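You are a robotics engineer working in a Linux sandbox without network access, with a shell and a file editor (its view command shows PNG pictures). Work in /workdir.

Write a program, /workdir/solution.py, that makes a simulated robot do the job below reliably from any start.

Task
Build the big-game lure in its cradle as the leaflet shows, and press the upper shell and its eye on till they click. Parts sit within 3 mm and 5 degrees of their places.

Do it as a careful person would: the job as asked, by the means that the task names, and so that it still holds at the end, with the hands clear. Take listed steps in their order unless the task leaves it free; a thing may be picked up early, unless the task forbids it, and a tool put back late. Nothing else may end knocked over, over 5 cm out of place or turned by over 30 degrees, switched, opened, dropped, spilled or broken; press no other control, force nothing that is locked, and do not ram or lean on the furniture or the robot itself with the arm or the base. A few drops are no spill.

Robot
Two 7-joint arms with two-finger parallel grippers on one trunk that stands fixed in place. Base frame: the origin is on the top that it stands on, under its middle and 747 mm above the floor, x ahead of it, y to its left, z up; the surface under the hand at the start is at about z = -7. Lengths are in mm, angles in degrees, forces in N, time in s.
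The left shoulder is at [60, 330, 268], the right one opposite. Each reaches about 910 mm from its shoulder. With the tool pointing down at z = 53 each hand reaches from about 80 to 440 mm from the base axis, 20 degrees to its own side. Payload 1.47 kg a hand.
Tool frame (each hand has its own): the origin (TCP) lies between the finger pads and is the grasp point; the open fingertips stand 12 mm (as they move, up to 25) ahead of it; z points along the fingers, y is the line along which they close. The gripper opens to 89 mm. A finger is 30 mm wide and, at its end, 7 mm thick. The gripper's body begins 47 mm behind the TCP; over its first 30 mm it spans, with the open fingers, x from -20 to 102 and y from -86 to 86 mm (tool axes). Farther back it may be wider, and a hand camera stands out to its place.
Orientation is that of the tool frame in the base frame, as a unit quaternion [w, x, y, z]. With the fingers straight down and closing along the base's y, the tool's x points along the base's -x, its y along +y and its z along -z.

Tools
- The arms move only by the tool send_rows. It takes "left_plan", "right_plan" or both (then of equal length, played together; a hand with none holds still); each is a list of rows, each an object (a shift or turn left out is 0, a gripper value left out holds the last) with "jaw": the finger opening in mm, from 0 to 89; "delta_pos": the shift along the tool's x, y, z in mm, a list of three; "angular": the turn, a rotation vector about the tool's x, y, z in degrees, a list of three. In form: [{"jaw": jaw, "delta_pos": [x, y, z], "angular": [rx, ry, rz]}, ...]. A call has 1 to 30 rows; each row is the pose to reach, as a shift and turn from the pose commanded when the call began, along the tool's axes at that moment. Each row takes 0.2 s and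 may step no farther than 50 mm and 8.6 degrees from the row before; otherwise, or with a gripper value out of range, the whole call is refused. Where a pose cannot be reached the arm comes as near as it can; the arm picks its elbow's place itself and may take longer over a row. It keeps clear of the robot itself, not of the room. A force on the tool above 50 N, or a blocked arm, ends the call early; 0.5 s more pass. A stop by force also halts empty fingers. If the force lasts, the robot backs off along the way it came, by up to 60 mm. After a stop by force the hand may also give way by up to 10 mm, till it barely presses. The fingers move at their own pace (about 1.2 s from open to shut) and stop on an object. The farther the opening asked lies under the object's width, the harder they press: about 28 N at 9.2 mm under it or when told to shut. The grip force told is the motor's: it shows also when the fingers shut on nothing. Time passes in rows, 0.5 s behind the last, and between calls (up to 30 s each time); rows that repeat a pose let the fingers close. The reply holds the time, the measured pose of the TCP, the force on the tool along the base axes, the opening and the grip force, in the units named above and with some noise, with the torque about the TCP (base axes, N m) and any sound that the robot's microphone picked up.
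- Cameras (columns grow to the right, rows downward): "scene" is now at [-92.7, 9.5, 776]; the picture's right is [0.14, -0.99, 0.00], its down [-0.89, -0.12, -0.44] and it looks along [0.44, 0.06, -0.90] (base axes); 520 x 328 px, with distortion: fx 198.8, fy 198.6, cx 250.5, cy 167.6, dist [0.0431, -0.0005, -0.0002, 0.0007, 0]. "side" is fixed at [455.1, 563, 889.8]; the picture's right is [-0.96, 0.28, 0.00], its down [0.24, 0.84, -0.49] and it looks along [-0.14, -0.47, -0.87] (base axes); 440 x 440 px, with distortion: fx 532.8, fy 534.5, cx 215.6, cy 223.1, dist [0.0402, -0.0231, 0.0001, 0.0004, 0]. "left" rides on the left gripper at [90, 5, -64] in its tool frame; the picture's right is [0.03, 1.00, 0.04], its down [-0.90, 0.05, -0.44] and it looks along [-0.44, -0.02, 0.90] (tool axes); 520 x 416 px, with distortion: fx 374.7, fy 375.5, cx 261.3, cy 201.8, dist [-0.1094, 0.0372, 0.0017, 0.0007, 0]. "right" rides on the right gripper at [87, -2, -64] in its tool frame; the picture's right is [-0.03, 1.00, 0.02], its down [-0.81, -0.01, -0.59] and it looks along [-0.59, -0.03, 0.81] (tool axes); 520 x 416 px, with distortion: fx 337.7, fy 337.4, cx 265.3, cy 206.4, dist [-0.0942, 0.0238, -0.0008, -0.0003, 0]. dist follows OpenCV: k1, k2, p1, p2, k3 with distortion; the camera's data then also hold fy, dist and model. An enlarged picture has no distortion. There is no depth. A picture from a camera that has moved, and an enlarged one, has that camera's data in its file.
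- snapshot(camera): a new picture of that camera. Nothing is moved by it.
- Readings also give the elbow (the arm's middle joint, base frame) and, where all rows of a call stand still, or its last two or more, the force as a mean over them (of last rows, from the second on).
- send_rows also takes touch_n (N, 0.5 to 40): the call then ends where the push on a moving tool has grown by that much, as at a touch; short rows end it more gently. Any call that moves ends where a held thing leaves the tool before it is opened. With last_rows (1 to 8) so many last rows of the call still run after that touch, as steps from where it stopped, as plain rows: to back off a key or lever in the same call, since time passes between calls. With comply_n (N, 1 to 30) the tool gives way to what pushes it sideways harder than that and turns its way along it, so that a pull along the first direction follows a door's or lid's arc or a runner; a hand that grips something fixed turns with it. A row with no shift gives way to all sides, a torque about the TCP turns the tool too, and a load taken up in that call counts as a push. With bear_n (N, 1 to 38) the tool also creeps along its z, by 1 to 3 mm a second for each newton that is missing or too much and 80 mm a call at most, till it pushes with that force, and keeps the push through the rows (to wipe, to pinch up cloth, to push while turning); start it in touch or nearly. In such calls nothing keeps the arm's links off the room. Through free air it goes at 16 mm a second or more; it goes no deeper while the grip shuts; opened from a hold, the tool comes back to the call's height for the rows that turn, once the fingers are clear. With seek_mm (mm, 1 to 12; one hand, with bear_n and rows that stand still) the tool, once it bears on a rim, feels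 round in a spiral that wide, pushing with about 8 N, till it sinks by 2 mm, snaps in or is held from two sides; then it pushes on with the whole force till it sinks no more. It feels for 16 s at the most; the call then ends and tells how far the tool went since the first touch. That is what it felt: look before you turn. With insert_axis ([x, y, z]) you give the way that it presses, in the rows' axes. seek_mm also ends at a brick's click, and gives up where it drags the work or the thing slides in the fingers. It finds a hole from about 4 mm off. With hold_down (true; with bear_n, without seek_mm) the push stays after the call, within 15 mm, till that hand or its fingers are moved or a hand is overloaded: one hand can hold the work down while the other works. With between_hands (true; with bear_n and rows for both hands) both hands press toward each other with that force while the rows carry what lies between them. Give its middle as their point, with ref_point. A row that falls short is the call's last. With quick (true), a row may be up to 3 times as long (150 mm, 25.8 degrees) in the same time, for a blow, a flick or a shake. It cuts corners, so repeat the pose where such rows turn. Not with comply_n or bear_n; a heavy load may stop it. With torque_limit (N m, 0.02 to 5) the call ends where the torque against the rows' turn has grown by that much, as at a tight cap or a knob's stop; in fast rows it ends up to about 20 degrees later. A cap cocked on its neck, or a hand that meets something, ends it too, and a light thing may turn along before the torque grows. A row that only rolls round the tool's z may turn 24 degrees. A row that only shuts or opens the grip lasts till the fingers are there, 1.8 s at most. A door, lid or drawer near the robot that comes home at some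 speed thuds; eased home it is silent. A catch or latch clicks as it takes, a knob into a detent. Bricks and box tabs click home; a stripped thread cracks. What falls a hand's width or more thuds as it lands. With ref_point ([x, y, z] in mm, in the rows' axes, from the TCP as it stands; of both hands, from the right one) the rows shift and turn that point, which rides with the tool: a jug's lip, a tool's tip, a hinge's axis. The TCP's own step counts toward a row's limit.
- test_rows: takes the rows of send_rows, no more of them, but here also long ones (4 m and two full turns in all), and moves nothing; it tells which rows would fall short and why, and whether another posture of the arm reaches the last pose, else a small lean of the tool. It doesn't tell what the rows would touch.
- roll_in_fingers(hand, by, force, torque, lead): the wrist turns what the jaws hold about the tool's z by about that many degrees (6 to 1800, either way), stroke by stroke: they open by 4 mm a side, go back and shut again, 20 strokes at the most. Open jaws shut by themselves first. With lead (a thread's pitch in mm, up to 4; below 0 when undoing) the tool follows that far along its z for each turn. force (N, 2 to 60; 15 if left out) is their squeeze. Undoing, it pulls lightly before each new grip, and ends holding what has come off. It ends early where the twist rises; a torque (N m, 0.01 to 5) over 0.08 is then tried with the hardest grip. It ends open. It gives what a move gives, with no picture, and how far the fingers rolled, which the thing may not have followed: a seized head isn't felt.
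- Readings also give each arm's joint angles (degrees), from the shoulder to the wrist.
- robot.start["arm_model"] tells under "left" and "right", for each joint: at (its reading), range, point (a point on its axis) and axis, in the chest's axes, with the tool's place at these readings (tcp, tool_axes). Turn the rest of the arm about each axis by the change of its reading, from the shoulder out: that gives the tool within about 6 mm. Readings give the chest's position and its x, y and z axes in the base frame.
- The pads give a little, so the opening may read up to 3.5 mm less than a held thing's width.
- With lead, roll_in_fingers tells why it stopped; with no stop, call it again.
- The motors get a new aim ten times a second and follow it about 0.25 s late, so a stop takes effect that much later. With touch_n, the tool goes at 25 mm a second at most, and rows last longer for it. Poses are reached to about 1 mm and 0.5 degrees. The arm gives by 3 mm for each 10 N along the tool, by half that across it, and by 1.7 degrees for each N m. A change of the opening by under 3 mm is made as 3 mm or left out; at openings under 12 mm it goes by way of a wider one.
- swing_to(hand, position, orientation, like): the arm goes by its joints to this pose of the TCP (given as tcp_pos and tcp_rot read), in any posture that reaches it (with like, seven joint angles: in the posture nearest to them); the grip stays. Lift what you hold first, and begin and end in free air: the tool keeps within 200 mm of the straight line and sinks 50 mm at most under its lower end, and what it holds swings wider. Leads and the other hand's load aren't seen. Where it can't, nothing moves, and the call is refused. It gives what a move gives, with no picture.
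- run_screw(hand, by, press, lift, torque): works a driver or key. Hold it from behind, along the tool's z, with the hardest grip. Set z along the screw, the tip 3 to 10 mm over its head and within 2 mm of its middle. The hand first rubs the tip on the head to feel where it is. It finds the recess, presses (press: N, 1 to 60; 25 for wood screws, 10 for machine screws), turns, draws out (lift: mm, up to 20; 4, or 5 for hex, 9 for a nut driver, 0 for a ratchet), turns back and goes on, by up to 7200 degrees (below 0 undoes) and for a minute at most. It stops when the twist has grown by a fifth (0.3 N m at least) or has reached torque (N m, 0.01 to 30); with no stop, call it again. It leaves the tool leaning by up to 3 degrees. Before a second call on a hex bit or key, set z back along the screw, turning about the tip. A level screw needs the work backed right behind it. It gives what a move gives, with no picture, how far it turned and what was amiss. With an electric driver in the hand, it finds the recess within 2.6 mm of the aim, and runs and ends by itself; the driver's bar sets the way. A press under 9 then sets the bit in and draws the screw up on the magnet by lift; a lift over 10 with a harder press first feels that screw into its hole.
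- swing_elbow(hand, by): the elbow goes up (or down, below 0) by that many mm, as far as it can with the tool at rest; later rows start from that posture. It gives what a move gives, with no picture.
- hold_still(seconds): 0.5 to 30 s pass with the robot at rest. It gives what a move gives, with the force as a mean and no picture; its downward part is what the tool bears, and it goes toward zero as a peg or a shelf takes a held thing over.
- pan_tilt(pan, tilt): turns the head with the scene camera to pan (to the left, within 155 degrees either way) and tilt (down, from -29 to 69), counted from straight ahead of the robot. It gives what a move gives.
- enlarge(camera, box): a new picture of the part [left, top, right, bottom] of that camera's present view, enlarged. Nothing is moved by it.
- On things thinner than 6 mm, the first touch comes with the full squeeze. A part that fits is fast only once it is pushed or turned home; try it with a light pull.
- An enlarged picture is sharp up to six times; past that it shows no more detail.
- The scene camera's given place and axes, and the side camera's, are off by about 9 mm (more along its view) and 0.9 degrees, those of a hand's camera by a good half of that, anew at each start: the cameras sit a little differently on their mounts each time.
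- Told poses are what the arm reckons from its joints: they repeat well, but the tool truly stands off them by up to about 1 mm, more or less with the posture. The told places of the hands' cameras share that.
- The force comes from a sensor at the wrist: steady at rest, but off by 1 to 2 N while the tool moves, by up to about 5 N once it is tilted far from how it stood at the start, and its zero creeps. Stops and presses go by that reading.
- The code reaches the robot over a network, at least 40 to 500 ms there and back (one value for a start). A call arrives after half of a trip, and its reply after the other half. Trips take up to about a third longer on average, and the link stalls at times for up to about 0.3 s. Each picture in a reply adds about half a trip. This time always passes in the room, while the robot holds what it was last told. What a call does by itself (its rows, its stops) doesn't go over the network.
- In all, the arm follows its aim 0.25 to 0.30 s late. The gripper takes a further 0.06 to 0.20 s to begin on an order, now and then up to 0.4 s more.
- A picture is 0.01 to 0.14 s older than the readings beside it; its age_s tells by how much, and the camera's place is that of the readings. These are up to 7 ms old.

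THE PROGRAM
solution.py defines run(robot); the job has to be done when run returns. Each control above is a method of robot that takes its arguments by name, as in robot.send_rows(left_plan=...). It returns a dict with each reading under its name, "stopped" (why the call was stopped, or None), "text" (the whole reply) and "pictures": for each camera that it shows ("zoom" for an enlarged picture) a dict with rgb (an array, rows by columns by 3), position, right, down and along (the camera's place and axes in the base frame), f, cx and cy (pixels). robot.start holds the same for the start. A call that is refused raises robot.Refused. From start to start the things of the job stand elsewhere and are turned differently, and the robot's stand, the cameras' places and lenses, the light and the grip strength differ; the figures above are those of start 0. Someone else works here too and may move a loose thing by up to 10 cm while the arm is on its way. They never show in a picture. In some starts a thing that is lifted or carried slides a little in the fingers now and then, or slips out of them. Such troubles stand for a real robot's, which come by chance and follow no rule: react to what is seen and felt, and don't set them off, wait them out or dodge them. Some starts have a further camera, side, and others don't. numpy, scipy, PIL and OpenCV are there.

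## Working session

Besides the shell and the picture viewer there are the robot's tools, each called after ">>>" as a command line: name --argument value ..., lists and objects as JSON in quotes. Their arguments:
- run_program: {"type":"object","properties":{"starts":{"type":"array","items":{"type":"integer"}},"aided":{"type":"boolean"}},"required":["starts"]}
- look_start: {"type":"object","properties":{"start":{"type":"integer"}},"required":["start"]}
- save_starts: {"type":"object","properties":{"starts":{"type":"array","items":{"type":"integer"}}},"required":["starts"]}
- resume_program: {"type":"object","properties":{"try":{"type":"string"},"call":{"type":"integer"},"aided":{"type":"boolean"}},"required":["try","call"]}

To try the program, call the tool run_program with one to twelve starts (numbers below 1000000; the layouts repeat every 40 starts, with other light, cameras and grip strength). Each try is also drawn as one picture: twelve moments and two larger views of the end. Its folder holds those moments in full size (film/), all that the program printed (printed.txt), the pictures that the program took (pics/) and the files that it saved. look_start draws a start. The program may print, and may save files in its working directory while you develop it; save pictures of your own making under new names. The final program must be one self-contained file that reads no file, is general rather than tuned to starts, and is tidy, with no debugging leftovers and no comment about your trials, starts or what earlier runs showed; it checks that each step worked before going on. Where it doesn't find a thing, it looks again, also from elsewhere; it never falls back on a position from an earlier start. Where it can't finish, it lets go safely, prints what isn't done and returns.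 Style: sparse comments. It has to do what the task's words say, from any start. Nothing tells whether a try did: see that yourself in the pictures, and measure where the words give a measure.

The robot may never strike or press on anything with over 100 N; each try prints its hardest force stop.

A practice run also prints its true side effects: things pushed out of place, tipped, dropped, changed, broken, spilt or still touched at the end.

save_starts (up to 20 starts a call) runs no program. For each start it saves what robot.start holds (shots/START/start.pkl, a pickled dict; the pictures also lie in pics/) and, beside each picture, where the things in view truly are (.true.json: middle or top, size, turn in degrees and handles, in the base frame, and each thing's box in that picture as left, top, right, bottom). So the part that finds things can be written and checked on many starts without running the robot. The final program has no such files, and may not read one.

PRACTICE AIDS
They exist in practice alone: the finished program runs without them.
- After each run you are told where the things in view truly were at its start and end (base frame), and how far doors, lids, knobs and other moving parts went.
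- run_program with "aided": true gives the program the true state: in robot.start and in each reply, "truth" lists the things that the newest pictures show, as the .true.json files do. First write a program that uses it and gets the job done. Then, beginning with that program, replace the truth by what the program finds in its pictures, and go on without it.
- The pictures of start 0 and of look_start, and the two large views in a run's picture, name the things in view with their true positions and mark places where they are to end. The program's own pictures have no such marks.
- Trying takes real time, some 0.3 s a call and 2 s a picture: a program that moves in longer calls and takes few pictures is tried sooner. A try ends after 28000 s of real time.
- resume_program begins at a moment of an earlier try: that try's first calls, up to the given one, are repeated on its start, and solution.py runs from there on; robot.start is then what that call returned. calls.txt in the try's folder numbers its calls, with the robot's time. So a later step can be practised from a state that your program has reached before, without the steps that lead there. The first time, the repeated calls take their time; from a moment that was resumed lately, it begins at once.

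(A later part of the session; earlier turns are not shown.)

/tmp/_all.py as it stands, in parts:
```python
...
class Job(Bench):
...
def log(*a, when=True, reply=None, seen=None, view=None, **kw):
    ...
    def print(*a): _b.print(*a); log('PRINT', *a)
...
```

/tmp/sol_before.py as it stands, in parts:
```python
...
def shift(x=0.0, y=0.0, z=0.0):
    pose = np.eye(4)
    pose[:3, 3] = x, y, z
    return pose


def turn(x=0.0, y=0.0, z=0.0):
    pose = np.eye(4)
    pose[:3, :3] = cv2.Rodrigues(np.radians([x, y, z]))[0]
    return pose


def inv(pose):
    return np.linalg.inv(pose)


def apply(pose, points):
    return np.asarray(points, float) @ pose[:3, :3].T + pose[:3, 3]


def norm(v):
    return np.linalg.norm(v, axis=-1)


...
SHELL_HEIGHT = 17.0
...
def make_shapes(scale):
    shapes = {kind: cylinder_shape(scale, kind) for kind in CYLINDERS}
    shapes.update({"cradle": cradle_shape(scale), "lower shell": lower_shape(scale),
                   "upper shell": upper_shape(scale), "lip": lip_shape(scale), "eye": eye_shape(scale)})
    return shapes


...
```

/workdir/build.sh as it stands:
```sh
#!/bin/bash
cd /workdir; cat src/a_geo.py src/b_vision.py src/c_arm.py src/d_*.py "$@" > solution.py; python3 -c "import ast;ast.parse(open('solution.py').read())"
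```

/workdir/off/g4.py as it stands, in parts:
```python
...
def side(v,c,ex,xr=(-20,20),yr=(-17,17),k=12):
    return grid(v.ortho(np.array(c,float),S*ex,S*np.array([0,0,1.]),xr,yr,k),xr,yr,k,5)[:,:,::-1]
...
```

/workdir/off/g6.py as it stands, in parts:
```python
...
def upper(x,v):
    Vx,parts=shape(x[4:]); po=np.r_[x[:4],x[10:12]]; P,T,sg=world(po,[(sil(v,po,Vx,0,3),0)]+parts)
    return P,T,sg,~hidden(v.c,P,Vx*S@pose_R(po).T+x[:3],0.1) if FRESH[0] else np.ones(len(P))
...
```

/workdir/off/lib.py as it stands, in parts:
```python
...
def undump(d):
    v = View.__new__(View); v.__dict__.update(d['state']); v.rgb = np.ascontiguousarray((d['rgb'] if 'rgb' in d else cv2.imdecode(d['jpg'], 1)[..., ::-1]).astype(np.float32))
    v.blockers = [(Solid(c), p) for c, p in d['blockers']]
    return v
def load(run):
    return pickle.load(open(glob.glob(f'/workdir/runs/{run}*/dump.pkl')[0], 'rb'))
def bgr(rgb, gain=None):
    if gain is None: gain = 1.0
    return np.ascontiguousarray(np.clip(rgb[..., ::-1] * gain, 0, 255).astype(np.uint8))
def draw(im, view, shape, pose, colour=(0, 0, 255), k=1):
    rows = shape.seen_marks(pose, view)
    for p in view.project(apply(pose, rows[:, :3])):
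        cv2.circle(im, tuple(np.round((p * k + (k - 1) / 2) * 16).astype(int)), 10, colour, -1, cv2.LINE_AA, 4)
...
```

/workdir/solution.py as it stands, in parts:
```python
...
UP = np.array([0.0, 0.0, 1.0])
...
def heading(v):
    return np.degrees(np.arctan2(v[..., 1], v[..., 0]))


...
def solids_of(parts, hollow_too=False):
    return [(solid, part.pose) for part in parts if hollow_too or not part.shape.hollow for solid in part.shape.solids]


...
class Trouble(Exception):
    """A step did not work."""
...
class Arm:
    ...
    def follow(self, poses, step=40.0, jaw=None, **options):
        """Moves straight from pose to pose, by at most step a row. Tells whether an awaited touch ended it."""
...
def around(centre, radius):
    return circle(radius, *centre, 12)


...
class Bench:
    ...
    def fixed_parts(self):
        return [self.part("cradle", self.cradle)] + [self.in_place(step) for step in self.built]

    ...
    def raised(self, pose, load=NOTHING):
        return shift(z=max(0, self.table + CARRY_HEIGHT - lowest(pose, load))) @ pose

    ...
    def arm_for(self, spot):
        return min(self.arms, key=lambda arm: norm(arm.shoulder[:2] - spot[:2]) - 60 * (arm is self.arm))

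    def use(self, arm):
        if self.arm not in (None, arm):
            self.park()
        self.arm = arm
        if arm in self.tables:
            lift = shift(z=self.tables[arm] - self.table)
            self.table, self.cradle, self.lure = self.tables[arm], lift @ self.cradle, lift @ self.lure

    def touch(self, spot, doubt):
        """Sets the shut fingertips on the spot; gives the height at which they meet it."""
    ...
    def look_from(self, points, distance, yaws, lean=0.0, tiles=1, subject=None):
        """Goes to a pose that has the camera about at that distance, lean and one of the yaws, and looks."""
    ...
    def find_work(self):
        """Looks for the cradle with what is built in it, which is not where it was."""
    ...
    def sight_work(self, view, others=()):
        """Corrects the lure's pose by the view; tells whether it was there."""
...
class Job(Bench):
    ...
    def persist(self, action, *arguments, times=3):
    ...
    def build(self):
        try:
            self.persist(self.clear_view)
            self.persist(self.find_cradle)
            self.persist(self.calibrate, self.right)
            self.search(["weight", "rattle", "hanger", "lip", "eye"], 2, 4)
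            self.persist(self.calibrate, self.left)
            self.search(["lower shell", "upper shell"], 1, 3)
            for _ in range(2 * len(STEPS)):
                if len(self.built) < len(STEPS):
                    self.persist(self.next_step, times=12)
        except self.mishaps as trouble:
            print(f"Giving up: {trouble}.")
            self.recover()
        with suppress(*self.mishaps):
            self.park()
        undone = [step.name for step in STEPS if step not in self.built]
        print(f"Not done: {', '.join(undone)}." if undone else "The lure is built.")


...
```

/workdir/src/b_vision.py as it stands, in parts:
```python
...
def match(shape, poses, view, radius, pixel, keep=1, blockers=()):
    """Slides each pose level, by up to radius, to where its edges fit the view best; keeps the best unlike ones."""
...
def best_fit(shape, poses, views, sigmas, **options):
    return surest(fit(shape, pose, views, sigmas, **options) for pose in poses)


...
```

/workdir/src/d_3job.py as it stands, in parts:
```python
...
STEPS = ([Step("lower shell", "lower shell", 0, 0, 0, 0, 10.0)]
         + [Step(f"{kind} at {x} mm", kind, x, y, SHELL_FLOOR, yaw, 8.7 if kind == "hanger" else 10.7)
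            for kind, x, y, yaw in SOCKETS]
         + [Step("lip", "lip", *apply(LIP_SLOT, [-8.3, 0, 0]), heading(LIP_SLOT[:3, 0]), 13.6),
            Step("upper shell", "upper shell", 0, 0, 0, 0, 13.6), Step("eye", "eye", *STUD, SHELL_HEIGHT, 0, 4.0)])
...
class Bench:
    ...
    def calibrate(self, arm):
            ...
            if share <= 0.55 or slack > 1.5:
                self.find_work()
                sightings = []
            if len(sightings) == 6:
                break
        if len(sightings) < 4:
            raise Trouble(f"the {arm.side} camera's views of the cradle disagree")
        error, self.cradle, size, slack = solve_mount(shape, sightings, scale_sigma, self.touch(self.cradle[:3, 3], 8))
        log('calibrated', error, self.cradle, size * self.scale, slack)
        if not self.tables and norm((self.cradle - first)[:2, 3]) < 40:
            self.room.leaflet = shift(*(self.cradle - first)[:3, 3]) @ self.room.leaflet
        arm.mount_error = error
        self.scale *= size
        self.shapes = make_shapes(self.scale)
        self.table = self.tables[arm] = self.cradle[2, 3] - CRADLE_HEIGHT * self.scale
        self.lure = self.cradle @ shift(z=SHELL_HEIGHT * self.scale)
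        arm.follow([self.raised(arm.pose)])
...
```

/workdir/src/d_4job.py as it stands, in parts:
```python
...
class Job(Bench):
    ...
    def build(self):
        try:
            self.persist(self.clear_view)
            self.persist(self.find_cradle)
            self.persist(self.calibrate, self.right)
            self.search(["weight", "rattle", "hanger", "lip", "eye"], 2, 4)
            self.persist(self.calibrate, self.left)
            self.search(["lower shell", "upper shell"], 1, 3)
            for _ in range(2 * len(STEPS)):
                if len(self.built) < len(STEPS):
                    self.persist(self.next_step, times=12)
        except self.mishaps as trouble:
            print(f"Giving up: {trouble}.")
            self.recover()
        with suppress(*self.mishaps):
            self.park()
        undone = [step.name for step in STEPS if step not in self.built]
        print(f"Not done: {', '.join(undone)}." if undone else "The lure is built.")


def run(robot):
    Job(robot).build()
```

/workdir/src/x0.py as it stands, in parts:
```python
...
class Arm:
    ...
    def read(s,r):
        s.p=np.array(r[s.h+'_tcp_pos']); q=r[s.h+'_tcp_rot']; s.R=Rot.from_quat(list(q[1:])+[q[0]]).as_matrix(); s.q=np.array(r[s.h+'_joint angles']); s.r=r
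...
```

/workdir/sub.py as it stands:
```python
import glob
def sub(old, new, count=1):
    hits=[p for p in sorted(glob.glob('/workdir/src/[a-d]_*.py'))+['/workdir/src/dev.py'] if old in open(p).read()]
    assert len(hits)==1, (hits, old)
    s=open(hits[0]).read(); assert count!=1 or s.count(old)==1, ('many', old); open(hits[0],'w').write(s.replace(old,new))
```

```bash
cd /workdir && sed -n 217,236p src/a_geo.py; sed -n 283,325p src/d_3job.py; sed -n 268,392p src/d_4job.py
```

```text
def cradle_shape(scale):
    spots = [(x, side * y) for x, y in ((99.7, 15.3), (-102.6, 14.35)) for side in (-1, 1)]
    pegs = [lathe([(4, 0), (4, 7.3), (1.8, 11.3)], x, y, 24) for x, y in spots]
    return Shape(scale, pegs, [mark(outline(-1.95)[0], 0.7, DARK), ring_mark(6, *STUD, 0)])


def lower_shape(scale):
    edge, wall = outline()
    middle = edge + np.cross(UP, unit(np.gradient(edge, axis=0))) * wall[:, None] / 2
    marks = [mark(middle, (wall[1:] + wall[:-1]) / 4, BRIGHT)]
    for kind, x, y, _ in SOCKETS:
        top = -5.4 if kind == "hanger" else -3.4
        marks.append(ring_mark(CYLINDERS[kind][0] + 1.25, x, y, top, half_width=0.78, tone=BRIGHT))
    for rib in ([(-4, 2.78, -3), (4, 2.78, -3)], [(-4, -2.78, -3), (4, -2.78, -3)], [(-13, -3, -3), (-13, 3, -3)]):
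        marks.append(mark(apply(LIP_SLOT, polyline(rib)), 0.82, BRIGHT))
    marks += [ring_mark(1.2, x, y, 8.15, 6) for x, y in ((-71, 2), (69, 8))]
    return Shape(scale, [np.concatenate([outline(inset, -z, 60)[0] for z, inset in DOME])], marks, hollow=True)

        arm.follow([self.raised(arm.pose)])

    def shift_work(self, pose):
        change = pose @ inv(self.topmost().pose)
        if not self.built or norm((change @ self.cradle - self.cradle)[:3, 3]) > 4:
            self.cradle = change @ self.cradle
        if self.lure is not None:
            self.lure = change @ self.lure

    def find_work(self):
        """Looks for the cradle with what is built in it, which is not where it was."""
        top = self.topmost()
        for roll in (0, 70, -70):
            view = self.look_from(around(top.centre, 230), 380, [self.arm.bearing(top.pose) + roll], 10, 2)
            held = [self.part(self.held.kind, view.tool @ self.held.pose)] if self.held else []
            poses = [found for size in ((1,) if self.tables else (1, 0.94, 0.97, 1.03, 1.06)) for found in match(
                top.shape, round_about(rescaled(top.pose, view, size), 2), view, 160, 1.8, keep=2)]
            pose, share = best_fit(top.shape, poses, [view], [10, 10, 5, 0.3, 0.3, 3], reaches=(4, 3, 2, 1, 0.6),
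                                   blockers=solids_of(held, True))
            log('find_work', share, view=view)
            if share > 0.55:
                spot = view.on_level(pose[:3, 3] - view.eye, top.pose[2, 3])
                return self.shift_work(shift(*spot) @ turn(z=heading(pose[:3, 0])))
        raise Trouble(f"the {top.kind} is not to be seen")

    def sight_work(self, view, others=()):
        """Corrects the lure's pose by the view; tells whether it was there."""
        top = self.topmost()
        inside = [part for part in self.fixed_parts()[1:] if part.kind != top.kind]
        blockers = solids_of([*inside, *others], True)
        poses = [top.pose] + match(top.shape, [top.pose @ turn(z=yaw) for yaw in (0, -1, 1)], view, 6, 0.7, 1, blockers)
        pose, share = best_fit(top.shape, poses, [view], [2, 2, 1, 0.2, 0.2, 1], blockers=blockers)
        log('work', share, inv(top.pose) @ pose, view=view, parts=[top, *inside, *others], scale=self.scale)
        if share > 0.45:
            self.shift_work(levelled(pose))
        return share > 0.45

    def take_stock(self, view, found):
        """Joins the parts found in the view with those known; of each thing the best reading stays."""
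        known = list(self.loose)
        for part in known:
            blockers = solids_of([other for other in known if not coincide(part, other, view)], True)
            found[part] = 0.5

    def sight(self, place):
        """Looks at the held part and its place together; tells whether the place was seen."""
        reach = self.held.shape.radius + 8
        points = np.r_[apply(self.arm.pose, around(self.held.centre, reach)),
                       around((self.lure @ place)[:3, 3], reach + 21)]
        view = self.look(points, 1 + self.held.shape.large)
        return self.sight_work(view, [self.sight_held(view)])

    def tool_for(self, place):
        return self.lure @ place @ inv(self.held.pose)

    def beside(self, above):
        """Poses near this one from which the camera sees the work past the held shell; the best come first."""
        top, options = self.topmost(), []
        points = apply(top.pose, top.shape.marks[::3, :3])
        for offset in grid((0, 45, -45), (-115, -90, -65, 65, 90, 115), (0, 50)):
            pose = shift(*apply(turn(z=tool_yaw(above)), offset)) @ above
            seen = self.arm.would_see(pose, points, solids_of([self.part(self.held.kind, pose @ self.held.pose)], True))
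            options.append((self.room.cost(self.arm, pose, self.load()) + norm(offset) / 15 - 15 * seen.mean(), pose))
        return cheapest_first(options)[:6]

    def hover(self, place):
        """Carries the held part over its place, and on the way looks at both."""
        for _ in range(3):
            above = self.raised(self.tool_for(place), self.load())
            self.move(*self.beside(above) if self.held.shape.large else [above])
            if self.sight(place):
                return self.move(self.raised(self.tool_for(place), self.load()))
            if self.held.shape.large:
                self.set_down(self.origin)
            self.find_work()
            if not self.held:
                break
        raise Trouble("the cradle is not where it was")

    def lower(self, tool):
        """Lowers the hand straight to a little under the pose's height, till it touches; gives the height left."""
        arm = self.arm
        touched = arm.follow([shift(z=tool[2, 3] - 4.5 - arm.aim[2, 3]) @ arm.aim], 1.5, touch_n=5)
        log('lowered', touched, arm.pose[2, 3] - tool[2, 3], inv(tool) @ arm.pose, arm.force)
        return arm.pose[2, 3] - tool[2, 3] if touched else None

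    def feel(self, pattern):
        """Rubs the held part about under a light push; tells whether it sank into its guide."""
        arm, start, force = self.arm, self.arm.aim, self.arm.force
        frame, last = levelled(start @ self.held.pose), start
        for x, y, yaw in pattern:
            pose = frame @ shift(x, y, -1.6) @ turn(z=yaw) @ inv(frame) @ start
            arm.aim, last = last, pose
            arm.confirm(pose, arm.send([pose] * 2))
            log('  feel', x, y, yaw, (arm.pose - start)[:3, 3], arm.force)
            if arm.pose[2, 3] < start[2, 3] - 1.0:
                return True
            if norm((arm.force - force)[:2]) > 11:
                break
        arm.aim = last
        arm.follow([start])
        return False

    def slide_held(self, drop):
        """Moves the held part's pose along the camera's line of sight, so that it lies lower by about drop."""
        sight = self.sight_line()
        self.held.pose = shift(*(sight * drop / max(-self.arm.pose[2, :3] @ sight, 0.7))) @ self.held.pose

    def release(self):
        part = self.part(self.held.kind, self.arm.pose @ self.held.pose)
        self.arm.set_jaw(self.widest_opening(self.arm.pose, part, self.arm.opening))
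        self.held = None
        with suppress(Trouble):
            self.arm.follow([shift(z=18) @ self.arm.aim, shift(z=18) @ self.raised(self.arm.aim)], 10)
        return part

    def sway_down(self, tool):
        """Sways the upper shell down over the lip, on which it would tip in the fingers without being felt."""
        arm, frame = self.arm, self.lure @ LIP_SLOT
        arm.follow([frame @ shift(*offset) @ inv(frame) @ tool for offset in SWAY], 3, touch_n=5)
        log('swayed', arm.aim[2, 3] - tool[2, 3], arm.force)
        arm.follow([shift(z=arm.aim[2, 3] - tool[2, 3]) @ tool])

    def ease_in(self, tool, entry, lenient):
        """Lowers the held part, feeling for its guide; tells whether it went down to its place."""
        kind, first = self.held.kind, self.lower(tool)
        if first is None:
            return False
        left, home = first, max(3.0 if kind in SNAP_ON else 1.7, min(first - 8, 7) * (kind == "lip"))
        for _ in range(5):
            if left < home or not any(self.feel(pattern) for pattern in rubs_for(kind, entry - left)):
                break
            left = self.lower(tool)
            if left is None:
                break
        if left is not None and left < max(home, (entry - 5) * lenient, min(first - entry + 1, 5)):
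            return True
        if 1.5 < abs(first - entry + 0.3) < 4.2 and kind in (*CYLINDERS, "eye"):
            self.slide_held(first - entry)
        return False

    def insert(self, step, goal):
        arm, place, entry = self.arm, inv(self.lure) @ goal, step.entry * self.scale
        for attempt in range(3):
            self.hover(place)
            if not arm.follow([shift(z=entry + 6) @ self.tool_for(place)], 5, touch_n=6):
                if not self.held.shape.large:
                    self.sight(place)
                tool = self.tool_for(place)
                arm.follow([shift(z=entry + 4) @ tool], 2, touch_n=6)
                if step.kind == "upper shell":
                    self.sway_down(shift(z=entry) @ tool)
                if self.ease_in(tool, entry, attempt == 2):
                    return self.release()
            arm.follow([self.raised(arm.aim, self.load())], 10)
        raise Trouble(f"the {step.name} does not go in")

    def set_down(self, goal):
        tool = goal @ inv(self.held.pose)
        self.move(self.raised(tool, self.load()))
        if not self.arm.follow([shift(z=7) @ tool], 4, touch_n=6):
            self.lower(tool)
        self.loose.append(self.release())

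    def put_aside(self, plan):
        self.move(self.raised(plan.goal @ inv(self.held.pose), self.load()))
        with suppress(Trouble):
            self.sight_held(self.look(apply(self.arm.pose, around(self.held.centre, self.held.shape.radius + 15))))
```

```bash
cd /workdir && sed -n 412,470p src/d_4job.py; ls runs/027_start1018/pics | grep png | head -60 | tr '\n' ' '; cat off/t_crop.py | head -30; cat off/t_ins.py | head -40
```

```text
        raise Trouble(f"the {step.name} does not click")

    # checking

    def seat_of(self, step, view):
        """The part's pose if the view shows it in its place."""
        part = self.in_place(step)
        shape, poses, sigmas = part.shape, [part.pose], [0.1, 0.1, 2, 0.2, 0.2, 3]
        blockers = solids_of([self.in_place(other) for other in self.built if other is not step], True)
        if shape.large:
            poses, sigmas, blockers = poses + match(shape, poses, view, 6, 0.7), [2, 2, 2, 1, 1, 1], ()
        pose, share = best_fit(shape, poses, [view], sigmas, reaches=(3, 2, 1.5, 1, 0.6, 0.4), blockers=blockers)
        pose, clarity = with_ring(shape, pose, [view], blockers)
        off = np.abs(apply(pose, shape.cloud) - part.cloud()).max(0)
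        log('CHECK', step.name, share, clarity, off, view=view, parts=[part], scale=self.scale)
        if share > 0.55 and clarity > 0.36 and norm(off[:2]) < 4 and off[2] < (4 if step.kind in SNAP_ON else 2.3):
            return pose

    def check(self, step):
        """Looks, if need be from three sides, whether the part sits in its place. If not, it counts as loose again."""
        part, views = self.in_place(step), []
        points, large = around(part.centre, part.shape.radius + 25), part.shape.large
        for sides in [(-90, 90), (-50, 130), (50, -130)] if large else [(), (-60,), (60,)]:
            yaws = [heading(part.pose[:3, 0]) + side for side in sides]
            with suppress(Trouble):
                views.append(self.look_from(points, 260 if large else 190, yaws, tiles=1 + large) if yaws
                             else self.look(points))
                if not large:
                    self.sight_work(views[-1], [part])
                pose = self.seat_of(step, views[-1])
                if pose is not None:
                    if large:
                        self.lure = shift(*pose[:2, 3], self.lure[2, 3]) @ turn(z=heading(pose[:3, 0]))
                    return
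        self.last_seen[part.kind] = part.centre
        if views:
            part.pose, share = relocate(part, views[-2:], () if large else solids_of(self.fixed_parts(), True))
            self.loose += [part] if share > 0.55 else []
        raise Trouble(f"the {step.name} does not sit in its place")

    def inspect(self):
        """Before the lure is closed: looks whether all that is in it still sits in its place."""
        self.use(self.arm_for(self.lure[:3, 3]))
        view = self.look_from(around(self.lure[:3, 3], 130), 250,
                              [heading(self.lure[:3, 0]) + 90 * k for k in (-1, 1)], tiles=2)
        if not self.sight_work(view):
            self.find_work()
            raise Trouble("the lure is not where it was")
        for step in [step for step in self.built[1:] if self.seat_of(step, view) is None]:
            self.built.remove(step)
            self.check(step)
            self.built.append(step)

    # the whole

    def places_back(self):
        """Where the held part may go: where it came from, to the easiest free spots, or straight down."""
        arm, held = self.arm, self.held
        points = apply(self.origin, held.shape.cloud)
000_left.png 000_right.png 000_scene.png 000_side.png 002_scene.png 003_zoom.png 004_zoom.png 005_zoom.png 006_zoom.png 020_scene.png 021_zoom.png 022_zoom.png 023_zoom.png 024_zoom.png 030_zoom.png 032_scene.png 033_zoom.png 034_zoom.png 035_zoom.png 036_zoom.png 040_zoom.png 045_zoom.png 049_zoom.png 053_zoom.png 058_zoom.png 062_zoom.png 074_zoom.png 075_zoom.png 076_zoom.png 077_zoom.png 078_zoom.png 079_zoom.png 080_zoom.png 081_zoom.png 083_zoom.png 087_zoom.png 088_zoom.png 089_zoom.png 090_zoom.png 091_zoom.png 092_zoom.png 094_zoom.png 095_zoom.png 096_zoom.png 102_zoom.png 106_zoom.png 110_zoom.png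 113_zoom.png 118_zoom.png 123_zoom.png 135_zoom.png 136_zoom.png 137_zoom.png 138_zoom.png 139_zoom.png 140_zoom.png 141_zoom.png 142_zoom.png 143_zoom.png 148_zoom.png exec(open('/workdir/off/lib.py').read())
ims = []
for a in sys.argv[1:]:
    run, i, *xy = a.split(','); d = pickle.load(open(f'/workdir/runs/{run}/dump.pkl', 'rb'))[int(i)]; v = undump(d); im = bgr(v.rgb)
    if xy:
        p = np.array([*map(float, xy), 5]); r = int(75 / v.pixel_size(p)); im = cv2.getRectSubPix(im, (2 * r, int(1.6 * r)), tuple(v.project(p)))
    im = cv2.resize(im, (400, 320), interpolation=cv2.INTER_AREA); cv2.putText(im, a[9:], (4, 16), 0, 0.5, (0, 255, 255), 1); ims.append(im)
while len(ims) % 4 and len(ims) > 4: ims.append(0 * ims[0])
cv2.imwrite('/workdir/v/show.png', np.vstack([np.hstack(ims[i:i + 4]) for i in range(0, len(ims), 4)]))
import glob,re,sys
for f in sorted(glob.glob(f'/workdir/runs/{sys.argv[1]}_start*/log.txt')):
    out=[]; last=None
    for l in open(f):
        w=l.split()
        if len(w)<2: continue
        if w[1]=='plan' and w[2]!='cost': kind=w[2][:2]
        if w[1]=='gripped': out.append('|'+kind)
        if w[1]=='lowered': out.append('%.0f'%float(w[3]) if abs(float(w[3]))>1.5 else '.')
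        if w[1]=='feel':
            n=int(out.pop()[1:].split('(')[0])+1 if out[-1].startswith('f') else 1
            out.append('f%d'%n)
        if w[1]=='PRINT' and 'again' in l: out.append('!')
    print(f.split('start')[1][:-8],' '.join(out).replace(' .','.').replace(' |','|'))
```

```bash
cd /workdir; cp -r src bak/src_027; head -c 700 shots/3/pics/000_scene.true.json; echo; cat off/lib.py; cat src/dev.py; sed -n 160,198p src/b_vision.py; sed -n 160,231p src/d_3job.py
```

```text
{"time_s": 0.0, "things": [{"name": "lure cradle", "centre": [248.0, -82.0, 6.0], "size": [255.0, 118.0, 30.0], "yaw": 3.0, "tilt": 0, "foot_top_z": [-9.0, 21.0], "box": [236, 152, 287, 229]}, {"name": "lower lure shell", "centre": [396.0, 213.0, 12.0], "size": [198.0, 52.0, 24.0], "yaw": -113.0, "tilt": 0, "foot_top_z": [0.0, 24.0], "box": [144, 153, 198, 171]}, {"name": "brass weight", "centre": [268.0, -445.0, 13.0], "size": [12.0, 12.0, 25.0], "yaw": -30.0, "tilt": 0, "foot_top_z": [1.0, 25.0]}, {"name": "brass weight", "centre": [311.0, -418.0, 13.0], "size": [12.0, 12.0, 25.0], "yaw": 40.0, "tilt": 0, "foot_top_z": [1.0, 25.0]}, {"name": "brass weight", "centre": [226.0, -302.0, 13.0],
import sys, pickle, json, glob, time
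sys.path.insert(0, '/workdir')
import numpy as np, cv2
from mont import mont
src = ''.join(open(f).read() for f in ['/workdir/src/a_geo.py', '/workdir/src/b_vision.py', '/workdir/src/c_arm.py'] + sorted(glob.glob('/workdir/src/d_*.py')) + ['/workdir/src/dev.py'])
OFFLINE = True
open('/tmp/_all.py', 'w').write(src)
exec(compile(src, '/tmp/_all.py', 'exec'))
np.set_printoptions(suppress=True, precision=2, linewidth=200)
def undump(d):
    v = View.__new__(View); v.__dict__.update(d['state']); v.rgb = np.ascontiguousarray((d['rgb'] if 'rgb' in d else cv2.imdecode(d['jpg'], 1)[..., ::-1]).astype(np.float32))
    v.blockers = [(Solid(c), p) for c, p in d['blockers']]
    return v
def load(run):
    return pickle.load(open(glob.glob(f'/workdir/runs/{run}*/dump.pkl')[0], 'rb'))
def bgr(rgb, gain=None):
    if gain is None: gain = 1.0
    return np.ascontiguousarray(np.clip(rgb[..., ::-1] * gain, 0, 255).astype(np.uint8))
def draw(im, view, shape, pose, colour=(0, 0, 255), k=1):
    rows = shape.seen_marks(pose, view)
    for p in view.project(apply(pose, rows[:, :3])):
        cv2.circle(im, tuple(np.round((p * k + (k - 1) / 2) * 16).astype(int)), 10, colour, -1, cv2.LINE_AA, 4)
def truth(start):
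    return json.load(open(f'/workdir/shots/{start % 40}/pics/000_scene.true.json'))

import pickle as _pk, time as _time, builtins as _b, os as _os, zlib as _z
np.set_printoptions(suppress=True, precision=2, linewidth=200)
DUMP, SEEN, _T = [], [], [0.0]
OFFLINE = 'OFFLINE' in globals()
_LOG = None if OFFLINE else open('log.txt', 'w')
import warnings; warnings.filterwarnings('ignore', 'Gimbal')
def P(pose): return '[%.2f %.2f %.2f|%.1f %.1f %.1f]' % (*pose[:3, 3], *Rotation.from_matrix(pose[:3, :3]).as_euler('xyz', degrees=True))
def log(*a, when=True, reply=None, seen=None, view=None, **kw):
    if reply is not None:
        _T[0] = reply['t']
        extra = {k: v for k, v in reply.items() if v is not None and not k.startswith(('left', 'right', 'chest', 'head')) and not k.startswith(('stops so', 'stopped in', 'hardest')) and k not in ('t', 'text', 'pictures', 'truth', 'arm_model')}
        if 'as much as was asked' in str(extra.get('stopped')): extra = {k: v for k, v in extra.items() if not k.startswith('stopped')}
        if not extra: return
        a = ('REPLY', extra)
    if seen is not None:
        if seen[0]: seen[0].merit, seen[0].contrast, seen[0].colour = seen[1], seen[2:], np.ones(3); SEEN.append(seen[0])
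        return
    if view is not None:
        if OFFLINE: return
        DUMP.append(dict(tag=a[0], t=_T[0], jpg=cv2.imencode('.jpg', np.clip(view.rgb[..., ::-1] + 0.5, 0, 255).astype(np.uint8), [1, 97, cv2.IMWRITE_JPEG_SAMPLING_FACTOR, cv2.IMWRITE_JPEG_SAMPLING_FACTOR_444])[1],
                     state={k: v for k, v in view.__dict__.items() if k not in ('rgb', 'blockers')}, blockers=[(s.corners, p) for s, p in view.blockers],
                     **{k: [(p.kind, p.pose) for p in v] if k == 'parts' else v for k, v in kw.items()}))
        a = ('  view', len(DUMP) - 1) + a
    if when:
        _b.print('%.0f' % _T[0], *[P(x) if getattr(x, 'shape', 0) == (4, 4) else '%.2f' % x if isinstance(x, (float, np.floating)) else x for x in a], file=_LOG, flush=True)
def T(robot, name): return [t for t in robot.start['truth'] if name in t['name']]
if not OFFLINE:
    _run = run
    def print(*a): _b.print(*a); log('PRINT', *a)
    CALLS = []
    class _Rec:
        def __init__(s, r): s._r, s._last = r, r.start
        def __getattr__(s, n):
            f = getattr(s._r, n)
            if n not in ('send_rows', 'swing_to', 'swing_elbow', 'test_rows'): return f
            def g(**k):
                c = dict(name=n, args=k, before={a: b for a, b in s._last.items() if a.startswith(('left', 'right', 't')) and a not in ('text', 'truth')}); CALLS.append(c)
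                try: r = f(**k)
                except s._r.Refused as e: c['refused'] = str(e); raise
                c['after'] = {a: b for a, b in r.items() if a not in ('pictures', 'truth')}
                if n != 'test_rows': s._last = r
                return r
            return g
    def run(robot):
        try: _run(_Rec(robot))
        finally: _pk.dump(DUMP, open('dump.pkl', 'wb')); _pk.dump((robot.start['arm_model'], robot.start['chest position'], CALLS), open('calls.pkl', 'wb'))
                                jacobian.T @ (w * residuals) + offset / sigmas ** 2)
    return step


def fit(shape, pose, views, sigmas, reaches=(1.5, 1.0, 0.6, 0.4), axes=np.eye(3), blockers=()):
    """Draws the pose onto the edges in the views, within sigmas (three shifts, three turns) along the axes.

    Gives the pose as the last view has it, and the share of the marks found in the worst view."""
    sigmas = np.r_[sigmas, np.full(3 * len(views) - 3, 0.25), np.full(3, 1e-3)]
    state = np.zeros(len(sigmas))
    for reach in reaches:
        pivot = apply(pose, shape.centre)
        blocks = []
        for k, view in enumerate(views):
            own = slice(6 + 3 * k, 9 + 3 * k)
            points, planes, weights = trace(shape, shift(*state[own]) @ pose, view, reach, blockers)
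            points = apply(pose, points)
            jacobian = np.zeros((len(points), len(state)))
            jacobian[:, :6] = np.c_[planes @ axes, np.radians(np.cross(points - pivot, planes)) @ axes]
            jacobian[:, own] = planes
            residuals = ((points + state[own] - view.eye) * planes).sum(1)
            blocks.append((jacobian, residuals, weights, np.full(len(points), view.pixel_size(pivot))))
        jacobian, residuals, weights, pixel = map(np.concatenate, zip(*blocks))
        step = robust_step(jacobian, residuals, weights / np.maximum(0.2, pixel) ** 2,
                           np.maximum(0.5 * reach, pixel), sigmas, state)
        state += step
        pose = nudged(pose, np.r_[axes @ step[:3], axes @ step[3:6]], pivot)
    shares = [(weights * np.exp(-((residuals + jacobian @ step) / np.maximum(0.25, pixel)) ** 2)).sum()
              / max(len(weights), 25) for jacobian, residuals, weights, pixel in blocks]
    return pose, min(shares)


def surest(fits):
    return max(fits, key=lambda entry: entry[1], default=(None, 0.0))


def best_fit(shape, poses, views, sigmas, **options):
    return surest(fit(shape, pose, views, sigmas, **options) for pose in poses)

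        return min(self.arms, key=lambda arm: norm(arm.shoulder[:2] - spot[:2]) - 60 * (arm is self.arm))

    def use(self, arm):
        if self.arm not in (None, arm):
            self.park()
        self.arm = arm
        if arm in self.tables:
            lift = shift(z=self.tables[arm] - self.table)
            self.table, self.cradle, self.lure = self.tables[arm], lift @ self.cradle, lift @ self.lure

    def touch(self, spot, doubt):
        """Sets the shut fingertips on the spot; gives the height at which they meet it."""
        arm, options = self.arm, []
        for yaw in (0, 30, -30, 60, -60, 120, -120, 180):
            pose = shift(*spot) @ shift(z=tip_reach(0)) @ facing_down(tool_yaw(arm.pose) + yaw)
            options.append((round(max(self.room.cost(arm, pose), self.room.cost(arm, self.raised(pose)))), pose))
        tool = cheapest_first(options)[0]
        self.move(self.raised(tool), jaw=0)
        arm.set_jaw(0)
        if (arm.follow([shift(z=doubt) @ tool], 3, touch_n=6)
                or not arm.follow([shift(z=-doubt) @ tool], 0.6, touch_n=4)):
            raise Trouble("the fingertips did not meet the work where it was seen")
        return arm.pose[2, 3] - tip_reach(0)

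    # looking

    def look(self, points, tiles=1):
        view = self.arm.look(points, tiles)
        view.blockers.append((Room.STAND, self.room.leaflet))
        if self.arm in self.tables:
            view.blockers.append(self.slab())
        return view

    def look_from(self, points, distance, yaws, lean=0.0, tiles=1, subject=None):
        """Goes to a pose that has the camera about at that distance, lean and one of the yaws, and looks."""
        options, body, blockers = [], NOTHING, []
        if subject and not subject.shape.large:
            others = [other for other in self.loose + self.fixed_parts() if other is not subject]
            body, blockers = subject.cloud()[::9], [self.slab(), *solids_of(others)]
        for yaw, more_yaw, more_lean, farther in product(yaws, (0, -20, 20, -50, 50), (0, -12, 12, 24), (0, -30, 50)):
            pose = self.arm.aimed(points.mean(0), distance + farther, yaw + more_yaw, lean + more_lean)
            pose = self.raised(pose, self.load())
            cost = abs(more_yaw) / 15 + abs(more_lean) / 10 + abs(farther) / 40
            cost += 15 * hidden((pose @ self.arm.mount)[:3, 3], body, blockers).sum() / max(len(body), 1)
            options.append((cost + self.room.cost(self.arm, pose, self.load()), pose))
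        poses = cheapest_first(option for option in options if option[0] < 30)
        if any(self.try_move(pose, None if self.held or distance < 185 else 89) for pose in poses[:4] + poses[4:60:7]):
            return self.look(points, tiles)
        raise Trouble(f"the {self.arm.side} arm finds no place to look from")

    def scene_view(self, points):
        lens = self.robot.snapshot(camera="scene")["pictures"]["scene"]
        return View(enlarged(self.robot, "scene", lens, camera_pose(lens), points, 2))

    def find_room(self):
        self.robot.pan_tilt(pan=0, tilt=60)
        self.room = Room(self.scene_view(around([300, 0, 0], 1100)), self.table)
        log('room', self.room.leaflet, self.room.walls.ravel(), self.room.walls @ [60, 330, 0, 1])

    def clear_view(self):
        """Takes both hands up, over the leaflet's height, and aside."""
        self.find_room()
        for self.arm in self.arms:
            self.try_move(shift(z=max(0, 315 - self.arm.pose[2, 3])) @ self.arm.pose)
        for self.arm in self.arms:
            with suppress(Trouble):
                self.park()
        self.find_room()
        for self.arm in self.arms:
            self.park()
        self.room.measure_wall(self.left.look(around(self.left.pose[:3, 3] * [1, 1, 0], 400)), self.table)
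```

```bash
cd /workdir && cat > off/t_centre.py <<'EOF'
exec(open('/workdir/off/lib.py').read())
import re
def one(run):
    D = pickle.load(open(run + '/dump.pkl', 'rb')); L = open(run + '/log.txt').read().splitlines()
    cal = [l for l in L if ' calibrated ' in l][0]; m = re.findall(r'\[([^\]]*)\]', cal)[1].replace('|', ' ').split()
    c = np.array(m, float); cradle = shift(*c[:3]) @ turn(z=c[5]); out = []; ims = []
    for i, d in enumerate(D):
        if d['tag'] != 'CHECK': continue
        kind, pose = d['parts'][0]; s = d['scale']
        if 'shell' not in kind:
            step = min((st for st in STEPS if st.kind == kind), key=lambda st: norm(apply(cradle, np.array([st.x, st.y, 0]) * s)[:2] - pose[:2, 3]))
            out.append('%s%.1f' % (kind[0], apply(inv(cradle), pose[:3, 3])[0] - step.x * s)); continue
        v = undump(d); shapes = make_shapes(s); sh = shapes[kind]
        p, share = best_fit(sh, [pose] + match(sh, [pose], v, 6, 0.7), [v], [2, 2, 1, 0.2, 0.2, 1], reaches=(3, 2, 1.5, 1, 0.6, 0.4))
        bl = [(shapes['lower shell'].solids[0], p)] + ([(sh.solids[0], p)] if kind == 'upper shell' else [])
        c0 = p @ shift(z=-SHELL_HEIGHT * s)
        q, sc = best_fit(shapes['cradle'], [c0 @ shift(x=x) for x in (0, -2, 2)], [v], [2, 2, 0.01, 0.01, 0.01, 1], blockers=bl)
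        r = inv(q) @ p
        out.append('[%s abs %.1f rel %.1f %.1f sh %.2f %.2f]' % (kind[0].upper(), apply(inv(cradle), p[:3, 3])[0], r[0, 3], r[1, 3], share, sc))
        if kind == 'upper shell':
            im = bgr(v.rgb); draw(im, v, shapes['cradle'], q); draw(im, v, sh, p, (0, 255, 0)); cv2.imwrite(f'/workdir/v/centre_{run[-4:]}.png', im)
    return run[-4:] + ' ' + ' '.join(out)
from multiprocessing import Pool
for l in Pool(4).map(one, sorted(glob.glob('/workdir/runs/' + sys.argv[1] + '_start*'))): print(l)
EOF
python3 off/t_centre.py '02[45]'
```

```text
1008 [L abs 0.1 rel -0.3 0.1 sh 0.92 0.84] w-0.4 w-1.6 w-1.7 r-1.6 r-1.8 h-1.5 h-1.5 h0.2 l0.8 w0.9 w0.9 w0.9 r1.0 r1.0 h0.9 h0.9 h0.9 l0.9 [U abs 1.2 rel 1.3 0.6 sh 0.88 0.77] e3.3
1009 [L abs 1.3 rel 0.6 0.5 sh 0.93 0.84] w0.2 w0.5 w0.4 r0.2 r0.7 h1.1 h0.7 h-2.0 l-0.9 w-1.6 w-1.6 w-1.6 r-1.6 r-1.6 h-1.6 h-1.6 h-1.6 l-1.6 [U abs -1.4 rel -1.1 -0.2 sh 0.94 0.81] e-0.9
1010 [L abs -0.1 rel -0.5 -0.3 sh 0.91 0.83] w-0.2 w0.0 w0.5 r0.7 r0.5 h1.0 h0.7 h-1.0 l0.3 w0.1 w0.1 w0.1 r0.1 r0.1 h0.1 h0.1 h0.1 l0.1 [U abs 0.1 rel -0.6 -0.3 sh 0.82 0.65] e0.2
1013 [L abs -0.2 rel -0.2 0.6 sh 0.91 0.82] w-1.0 w-0.5 w-0.5 r-0.6 r-0.8 h-0.2 h-0.5 h-2.0 l-0.6 w-1.0 w-1.0 w-1.0 r-0.9 r-0.9 h-1.0 h-1.1 h-1.0 l-1.0 [U abs 0.3 rel 1.1 -0.3 sh 0.82 0.79] e0.3
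1016 [L abs -61.3 rel 0.2 -1.0 sh 0.94 0.81] w-62.0 w-36.6 w-11.0 r-60.9 r-29.3 h6.5 h-59.1 h-59.7 l-59.1 w-59.5 w-34.2 w-8.9 r-59.9 r-28.3 h6.5 h-59.3 h-59.6 l-59.5 [U abs -59.2 rel 1.8 -0.9 sh 0.86 0.64] e-59.0
1020 [L abs -0.8 rel -0.3 -0.1 sh 0.92 0.81] w0.1 w0.4 w-0.3 r1.0 r1.4 h1.5 h1.2 h-0.0 l-0.2 w-0.5 w-0.5 w-0.6 r-0.5 r-0.5 h-0.5 h-0.6 h-0.5 l-0.5 r-0.6 [U abs 1.9 rel 2.3 0.2 sh 0.72 0.65] e1.9
1021 [L abs 0.5 rel -0.2 0.3 sh 0.93 0.84] w-0.8 w-0.9 w-1.4 r-1.1 r-1.7 h-0.5 h-1.6 h-1.9 l-1.0 w-0.9 w-0.9 w-0.9 r-1.0 r-1.0 h-0.9 h-0.9 h-0.9 l-0.9 [U abs -1.7 rel -1.3 -0.6 sh 0.88 0.84] e-1.2
1023 [L abs 0.6 rel 0.0 0.5 sh 0.93 0.83] w-1.8 w-2.1 w-2.1 r-1.6 r-1.8 h-1.4 h-1.6 h-2.6 l-1.8 w-1.1 w-1.1 w-1.1 r-1.0 r-1.0 h-1.1 h-1.1 h-1.1 l-1.1 [U abs -0.1 rel -0.1 -0.8 sh 0.92 0.80] e-0.2
1004 [L abs -0.8 rel -0.5 -0.2 sh 0.90 0.83] w-1.1 w-0.4 w-0.4 r-1.0 r-0.7 h0.2 h-0.2 h-2.3 l-0.9 w-1.3 w-1.4 w-1.4 r-1.2 r-1.2 h-1.3 h-1.4 h-1.3 l-1.4 [U abs -1.9 rel -1.6 -0.8 sh 0.84 0.70] e-1.0
1006 [L abs -0.1 rel -0.4 0.6 sh 0.93 0.82] w-1.6 w-1.5 w-1.2 r-1.7 r-1.4 h-1.2 h-1.2 h-2.1 l-1.5 w-2.0 w-2.0 w-2.0 r-1.9 r-1.9 h-2.0 h-2.0 h-2.0 l-2.0 [U abs -1.5 rel -1.1 -0.8 sh 0.82 0.83] e-0.5
1007 [L abs -1.0 rel -0.5 -1.1 sh 0.91 0.81] w-1.8 w-1.6 w-2.0 r-1.7 r-1.6 h-1.1 h-2.0 h-1.8 l-1.6 w-1.6 w-1.7 w-1.7 r-1.5 r-1.5 h-1.6 h-1.7 h-1.6 l-1.7 w-1.6 [U abs -1.9 rel -1.2 -0.3 sh 0.81 0.70] e-0.6
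1030 [L abs -1.1 rel -0.5 0.1 sh 0.93 0.82] w-1.7 w-0.2 w0.4 r0.7 r0.8 h0.7 h0.8 h0.2 l0.9 w1.2 w1.2 w1.2 r1.4 r1.4 h1.3 h1.2 h1.3 l1.2 [U abs 0.6 rel 1.3 1.2 sh 0.85 0.70] e1.1
1032 [L abs 0.4 rel 1.1 -0.2 sh 0.93 0.81] w0.2 w-0.0 w0.3 r0.8 r0.8 h0.6 h0.2 h-0.2 l-0.2 w-0.3 w-0.3 w-0.3 r-0.2 r-0.2 h-0.2 h-0.3 h-0.2 l-0.3 [U abs 1.3 rel 1.2 0.6 sh 0.75 0.67] e2.1
1035 [L abs 0.9 rel 1.1 0.6 sh 0.93 0.81] w0.1 w-0.6 w0.4 r0.4 r0.5 h2.0 h1.1 h0.2 l0.8 w1.1 w1.1 w1.1 r1.1 r1.1 h1.1 h1.1 h1.1 l1.1 [U abs 2.6 rel 1.5 0.6 sh 0.87 0.69] e2.4
1037 [L abs 0.2 rel -0.1 1.0 sh 0.91 0.82] w-0.7 w-0.3 w-0.2 r0.3 r0.3 h0.7 h-1.6 h-1.3 h0.0 l0.7 w0.7 w0.7 w0.7 r0.9 r0.9 h0.8 h0.7 h0.8 l0.7 w0.8 [U abs 1.0 rel 1.0 0.5 sh 0.88 0.78] e1.2
1039 [L abs -0.1 rel 0.1 0.9 sh 0.91 0.83] w-1.3 w-1.5 w-1.3 r-1.3 r-1.8 h-1.5 h-0.6 h-1.8 l-0.9 w-1.3 w-1.2 w-1.2 r-1.5 r-1.5 h-1.4 h-1.2 h-1.4 l-1.3 l-1.3 [U abs -0.5 rel -1.4 1.7 sh 0.85 0.65] e-1.6
```

```bash
cd /workdir && sed -n 105,203p src/c_arm.py; grep -n "def solids_of" -A6 src/*.py; sed -n 62,73p src/d_3job.py; sed -n 1,20p src/d_4job.py
```

```text
        twist = np.degrees(np.arctan2(z[1] * out[0] - z[0] * out[1], z @ under))
        return np.array([heading(wrist), lean, 0, 90 - np.degrees(slope) - lean, twist, angle_between(forearm, z),
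                         -heading(offset @ pose[:3, :2])])

    def track(self, poses):
        """The joint angles through which rows along the poses would take the arm."""
        postures = [self.joints]
        for pose in in_steps(self.pose, poses, 30):
            tool, points, axes = self.chain(postures[-1])
            jacobian = np.r_[np.cross(axes, tool[:3, 3] - points).T / 1000, axes.T]
            change = np.r_[(pose - tool)[:3, 3] / 1000, np.radians(rotvec(pose @ inv(tool)))]
            postures.append(postures[-1] + np.degrees(np.linalg.pinv(jacobian) @ change))
        return np.array(postures)

    def column_gap(self, tool, points, _):
        """How much nearer the hand could come to the arm's own column, and the wrist to the shoulder."""
        local = apply(inv(tool), np.linspace(self.shoulder * [1, 1, 0], self.shoulder, 12))[:, None]
        hand = norm(local - np.clip(local, HAND_BOXES[..., 0], HAND_BOXES[..., 1])).min()
        return min(hand - 70, norm(points[5] - self.shoulder) - 102)

    def elbow_drift(self, joints):
        """How far the elbow stands beside the upright plane through shoulder and wrist."""
        points = self.chain(joints)[1] - self.shoulder
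        return abs(points[3] @ unit(np.cross(UP, points[5])))

    def aimed(self, target, distance, yaw, lean):
        """The tool pose whose camera has the target in the middle of its picture."""
        tool = facing_down(yaw, lean)
        return shift(*(target - apply(tool @ self.mount, [0, 0, distance]))) @ tool

    # calls

    def rows(self, poses, jaw=None):
        rows, spin = [], np.zeros(3)
        for pose in poses:
            step = inv(self.aim) @ pose
            short = rotvec(step)
            spin = min(short, short - 360 * unit(short), key=lambda way: norm(way - spin))
            rows.append({"delta_pos": step[:3, 3].round(3).tolist(), "angular": spin.round(3).tolist()})
            if jaw is not None:
                rows[-1]["jaw"] = float(np.clip(jaw, 0, 89))
        return {self.side + "_plan": rows}

    def send(self, poses, jaw=None, **options):
        return self.note(self.robot.send_rows(**self.rows(poses, jaw), **options), poses[-1])

    def can_follow(self, poses):
        try:
            text = self.robot.test_rows(**self.rows(poses))["text"]
        except self.robot.Refused:
            log('REFUSED test')
            return False
        log('TEST', len(poses), text[:160], when="fall short" in text)
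        return "fall short" not in text

    def confirm(self, goal, stopped):
        if stopped or norm((self.pose - goal)[:3, 3]) > 12:
            raise Trouble(f"the {self.side} arm did not arrive ({stopped or 'out of reach'})")

    def follow(self, poses, step=40.0, jaw=None, **options):
        """Moves straight from pose to pose, by at most step a row. Tells whether an awaited touch ended it."""
        dense = in_steps(self.aim, poses, step)
        for first in range(0, len(dense), 22):
            part = dense[first:first + 22]
            stopped = self.send(part + part[-1:], jaw, **options)
            if stopped and options:
                return True
            self.confirm(part[-1], stopped)
        return False

    def swing(self, pose):
        """Goes to the pose by the joints, into the elbow-up posture; tells whether it could."""
        x, y, z, w = Rotation.from_matrix(pose[:3, :3]).as_quat().tolist()
        try:
            reply = self.robot.swing_to(hand=self.side, position=pose[:3, 3].tolist(), orientation=[w, x, y, z],
                                        like=(self.senses * self.posture(pose)).tolist())
        except self.robot.Refused:
            log('swing refused')
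            return False
        self.confirm(pose, self.note(reply, pose))
        log('swung', self.posture(pose).round(), self.joints.round(), when=np.abs(self.posture(pose) - self.joints).max() > 8)
        return True

    def set_jaw(self, *openings):
        """Goes from one opening to the next; tells whether that was stopped."""
        rows = [{"jaw": float(np.clip(opening, 0, 89))} for opening in openings]
        return self.note(self.robot.send_rows(**{self.side + "_plan": rows}), self.aim)

    # the camera

    def fingers(self, tool):
        return [(Solid(grid(*box)), tool) for box in finger_boxes(self.opening)]

    def look(self, points, tiles=1):
        camera = self.pose @ self.mount @ self.mount_error
        view = View(enlarged(self.robot, self.side, self.lens, camera, points, tiles), self.mount_error, self.balance)
        self.pose = view.tool = view.told @ inv(self.mount)
        view.blockers = self.fingers(view.tool)
        return view
src/b_vision.py:263:def solids_of(parts, hollow_too=False):
src/b_vision.py-264-    return [(solid, part.pose) for part in parts if hollow_too or not part.shape.hollow for solid in part.shape.solids]
src/b_vision.py-265-
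src/b_vision.py-266-
src/b_vision.py-267-def grown(mask, pixels):
src/b_vision.py-268-    """The mask widened by so many pixels, or narrowed for a negative number."""
src/b_vision.py-269-    if pixels < 0:

    def in_place(self, step):
        return self.part(step.kind, self.lure @ self.place_of(step))

    def fixed_parts(self):
        return [self.part("cradle", self.cradle)] + [self.in_place(step) for step in self.built]

    def topmost(self):
        """The cradle or shell that the next part goes onto."""
        return [part for part in self.fixed_parts() if part.shape.large][-1]

    def slab(self):


class Cornered(Trouble):
    """No grip fits the parts where they lie."""

    def __init__(self, kind, parts):
        super().__init__(f"there is no way to take the {kind}")
        self.parts = parts


class Lost(Trouble):
    """A part is nowhere to be found, so that trying again is of no use."""


class Job(Bench):
    def __init__(self, robot):
        super().__init__(robot)
        self.tried, self.origin = [], None
        self.mishaps = (Trouble, robot.Refused, ValueError, cv2.error)
```

```bash
cd /workdir && PYTHONPATH=. python3 - <<'EOF'
from sub import sub
sub('''    def inspect(self):
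        """Before the lure is closed: looks whether all that is in it still sits in its place."""
        self.use(self.arm_for(self.lure[:3, 3]))
        view = self.look_from(around(self.lure[:3, 3], 130), 250,
                              [heading(self.lure[:3, 0]) + 90 * k for k in (-1, 1)], tiles=2)
        if not self.sight_work(view):
            self.find_work()
            raise Trouble("the lure is not where it was")
        for step''', '''    def overview(self):
        """A view of the whole lure from its side."""
        self.use(self.arm_for(self.lure[:3, 3]))
        view = self.look_from(around(self.lure[:3, 3], 130), 250,
                              [heading(self.lure[:3, 0]) + 90 * k for k in (-1, 1)], tiles=2)
        if not self.sight_work(view):
            self.find_work()
            raise Trouble("the lure is not where it was")
        return view

    def inspect(self):
        """Before the lure is closed: looks whether all that is in it still sits in its place."""
        view = self.overview()
        for step''')
sub('''    # the whole

''', '''    def off_centre(self):
        """Looks how far the lure lies ahead of its place in the cradle."""
        view = self.overview()
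        poses = [self.lure @ shift(x, 0, -SHELL_HEIGHT * self.scale) for x in (0, -2, 2)]
        cradle, share = best_fit(self.shapes["cradle"], poses, [view], [2, 2, 0.01, 0.01, 0.01, 1],
                                 blockers=solids_of(self.fixed_parts()[1:], True))
        log('OFF', share, inv(cradle) @ self.lure)
        if share < 0.45:
            raise Trouble("the cradle's pegs are not to be seen")
        return (inv(cradle) @ self.lure)[0, 3]

    def centre(self):
        """Slides the closed lure, under the fingertips, to the middle of the play that the cradle's pegs leave it."""
        for _ in range(3):
            off = self.off_centre()
            if abs(off) < 0.9:
                return
            self.touch(apply(self.lure, [0, 2, SHELL_HEIGHT * self.scale]) + UP, 5)
            log('  drag from', self.arm.pose, self.arm.force)
            self.arm.follow([shift(*(-off * self.lure[:3, 0])) @ self.arm.aim], 0.5)
            log('  drag to', self.arm.pose, self.arm.force)
            self.arm.follow([shift(z=25) @ self.raised(self.arm.aim)], 10)

    # the whole

''')
sub('''                    self.persist(self.next_step, times=12)
''', '''                    self.persist(self.next_step, times=12)
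            if len(self.built) == len(STEPS):
                self.persist(self.centre)
''')
EOF
./build.sh src/dev.py; python3 -m py_compile solution.py && echo ok
```

```text
ok
```

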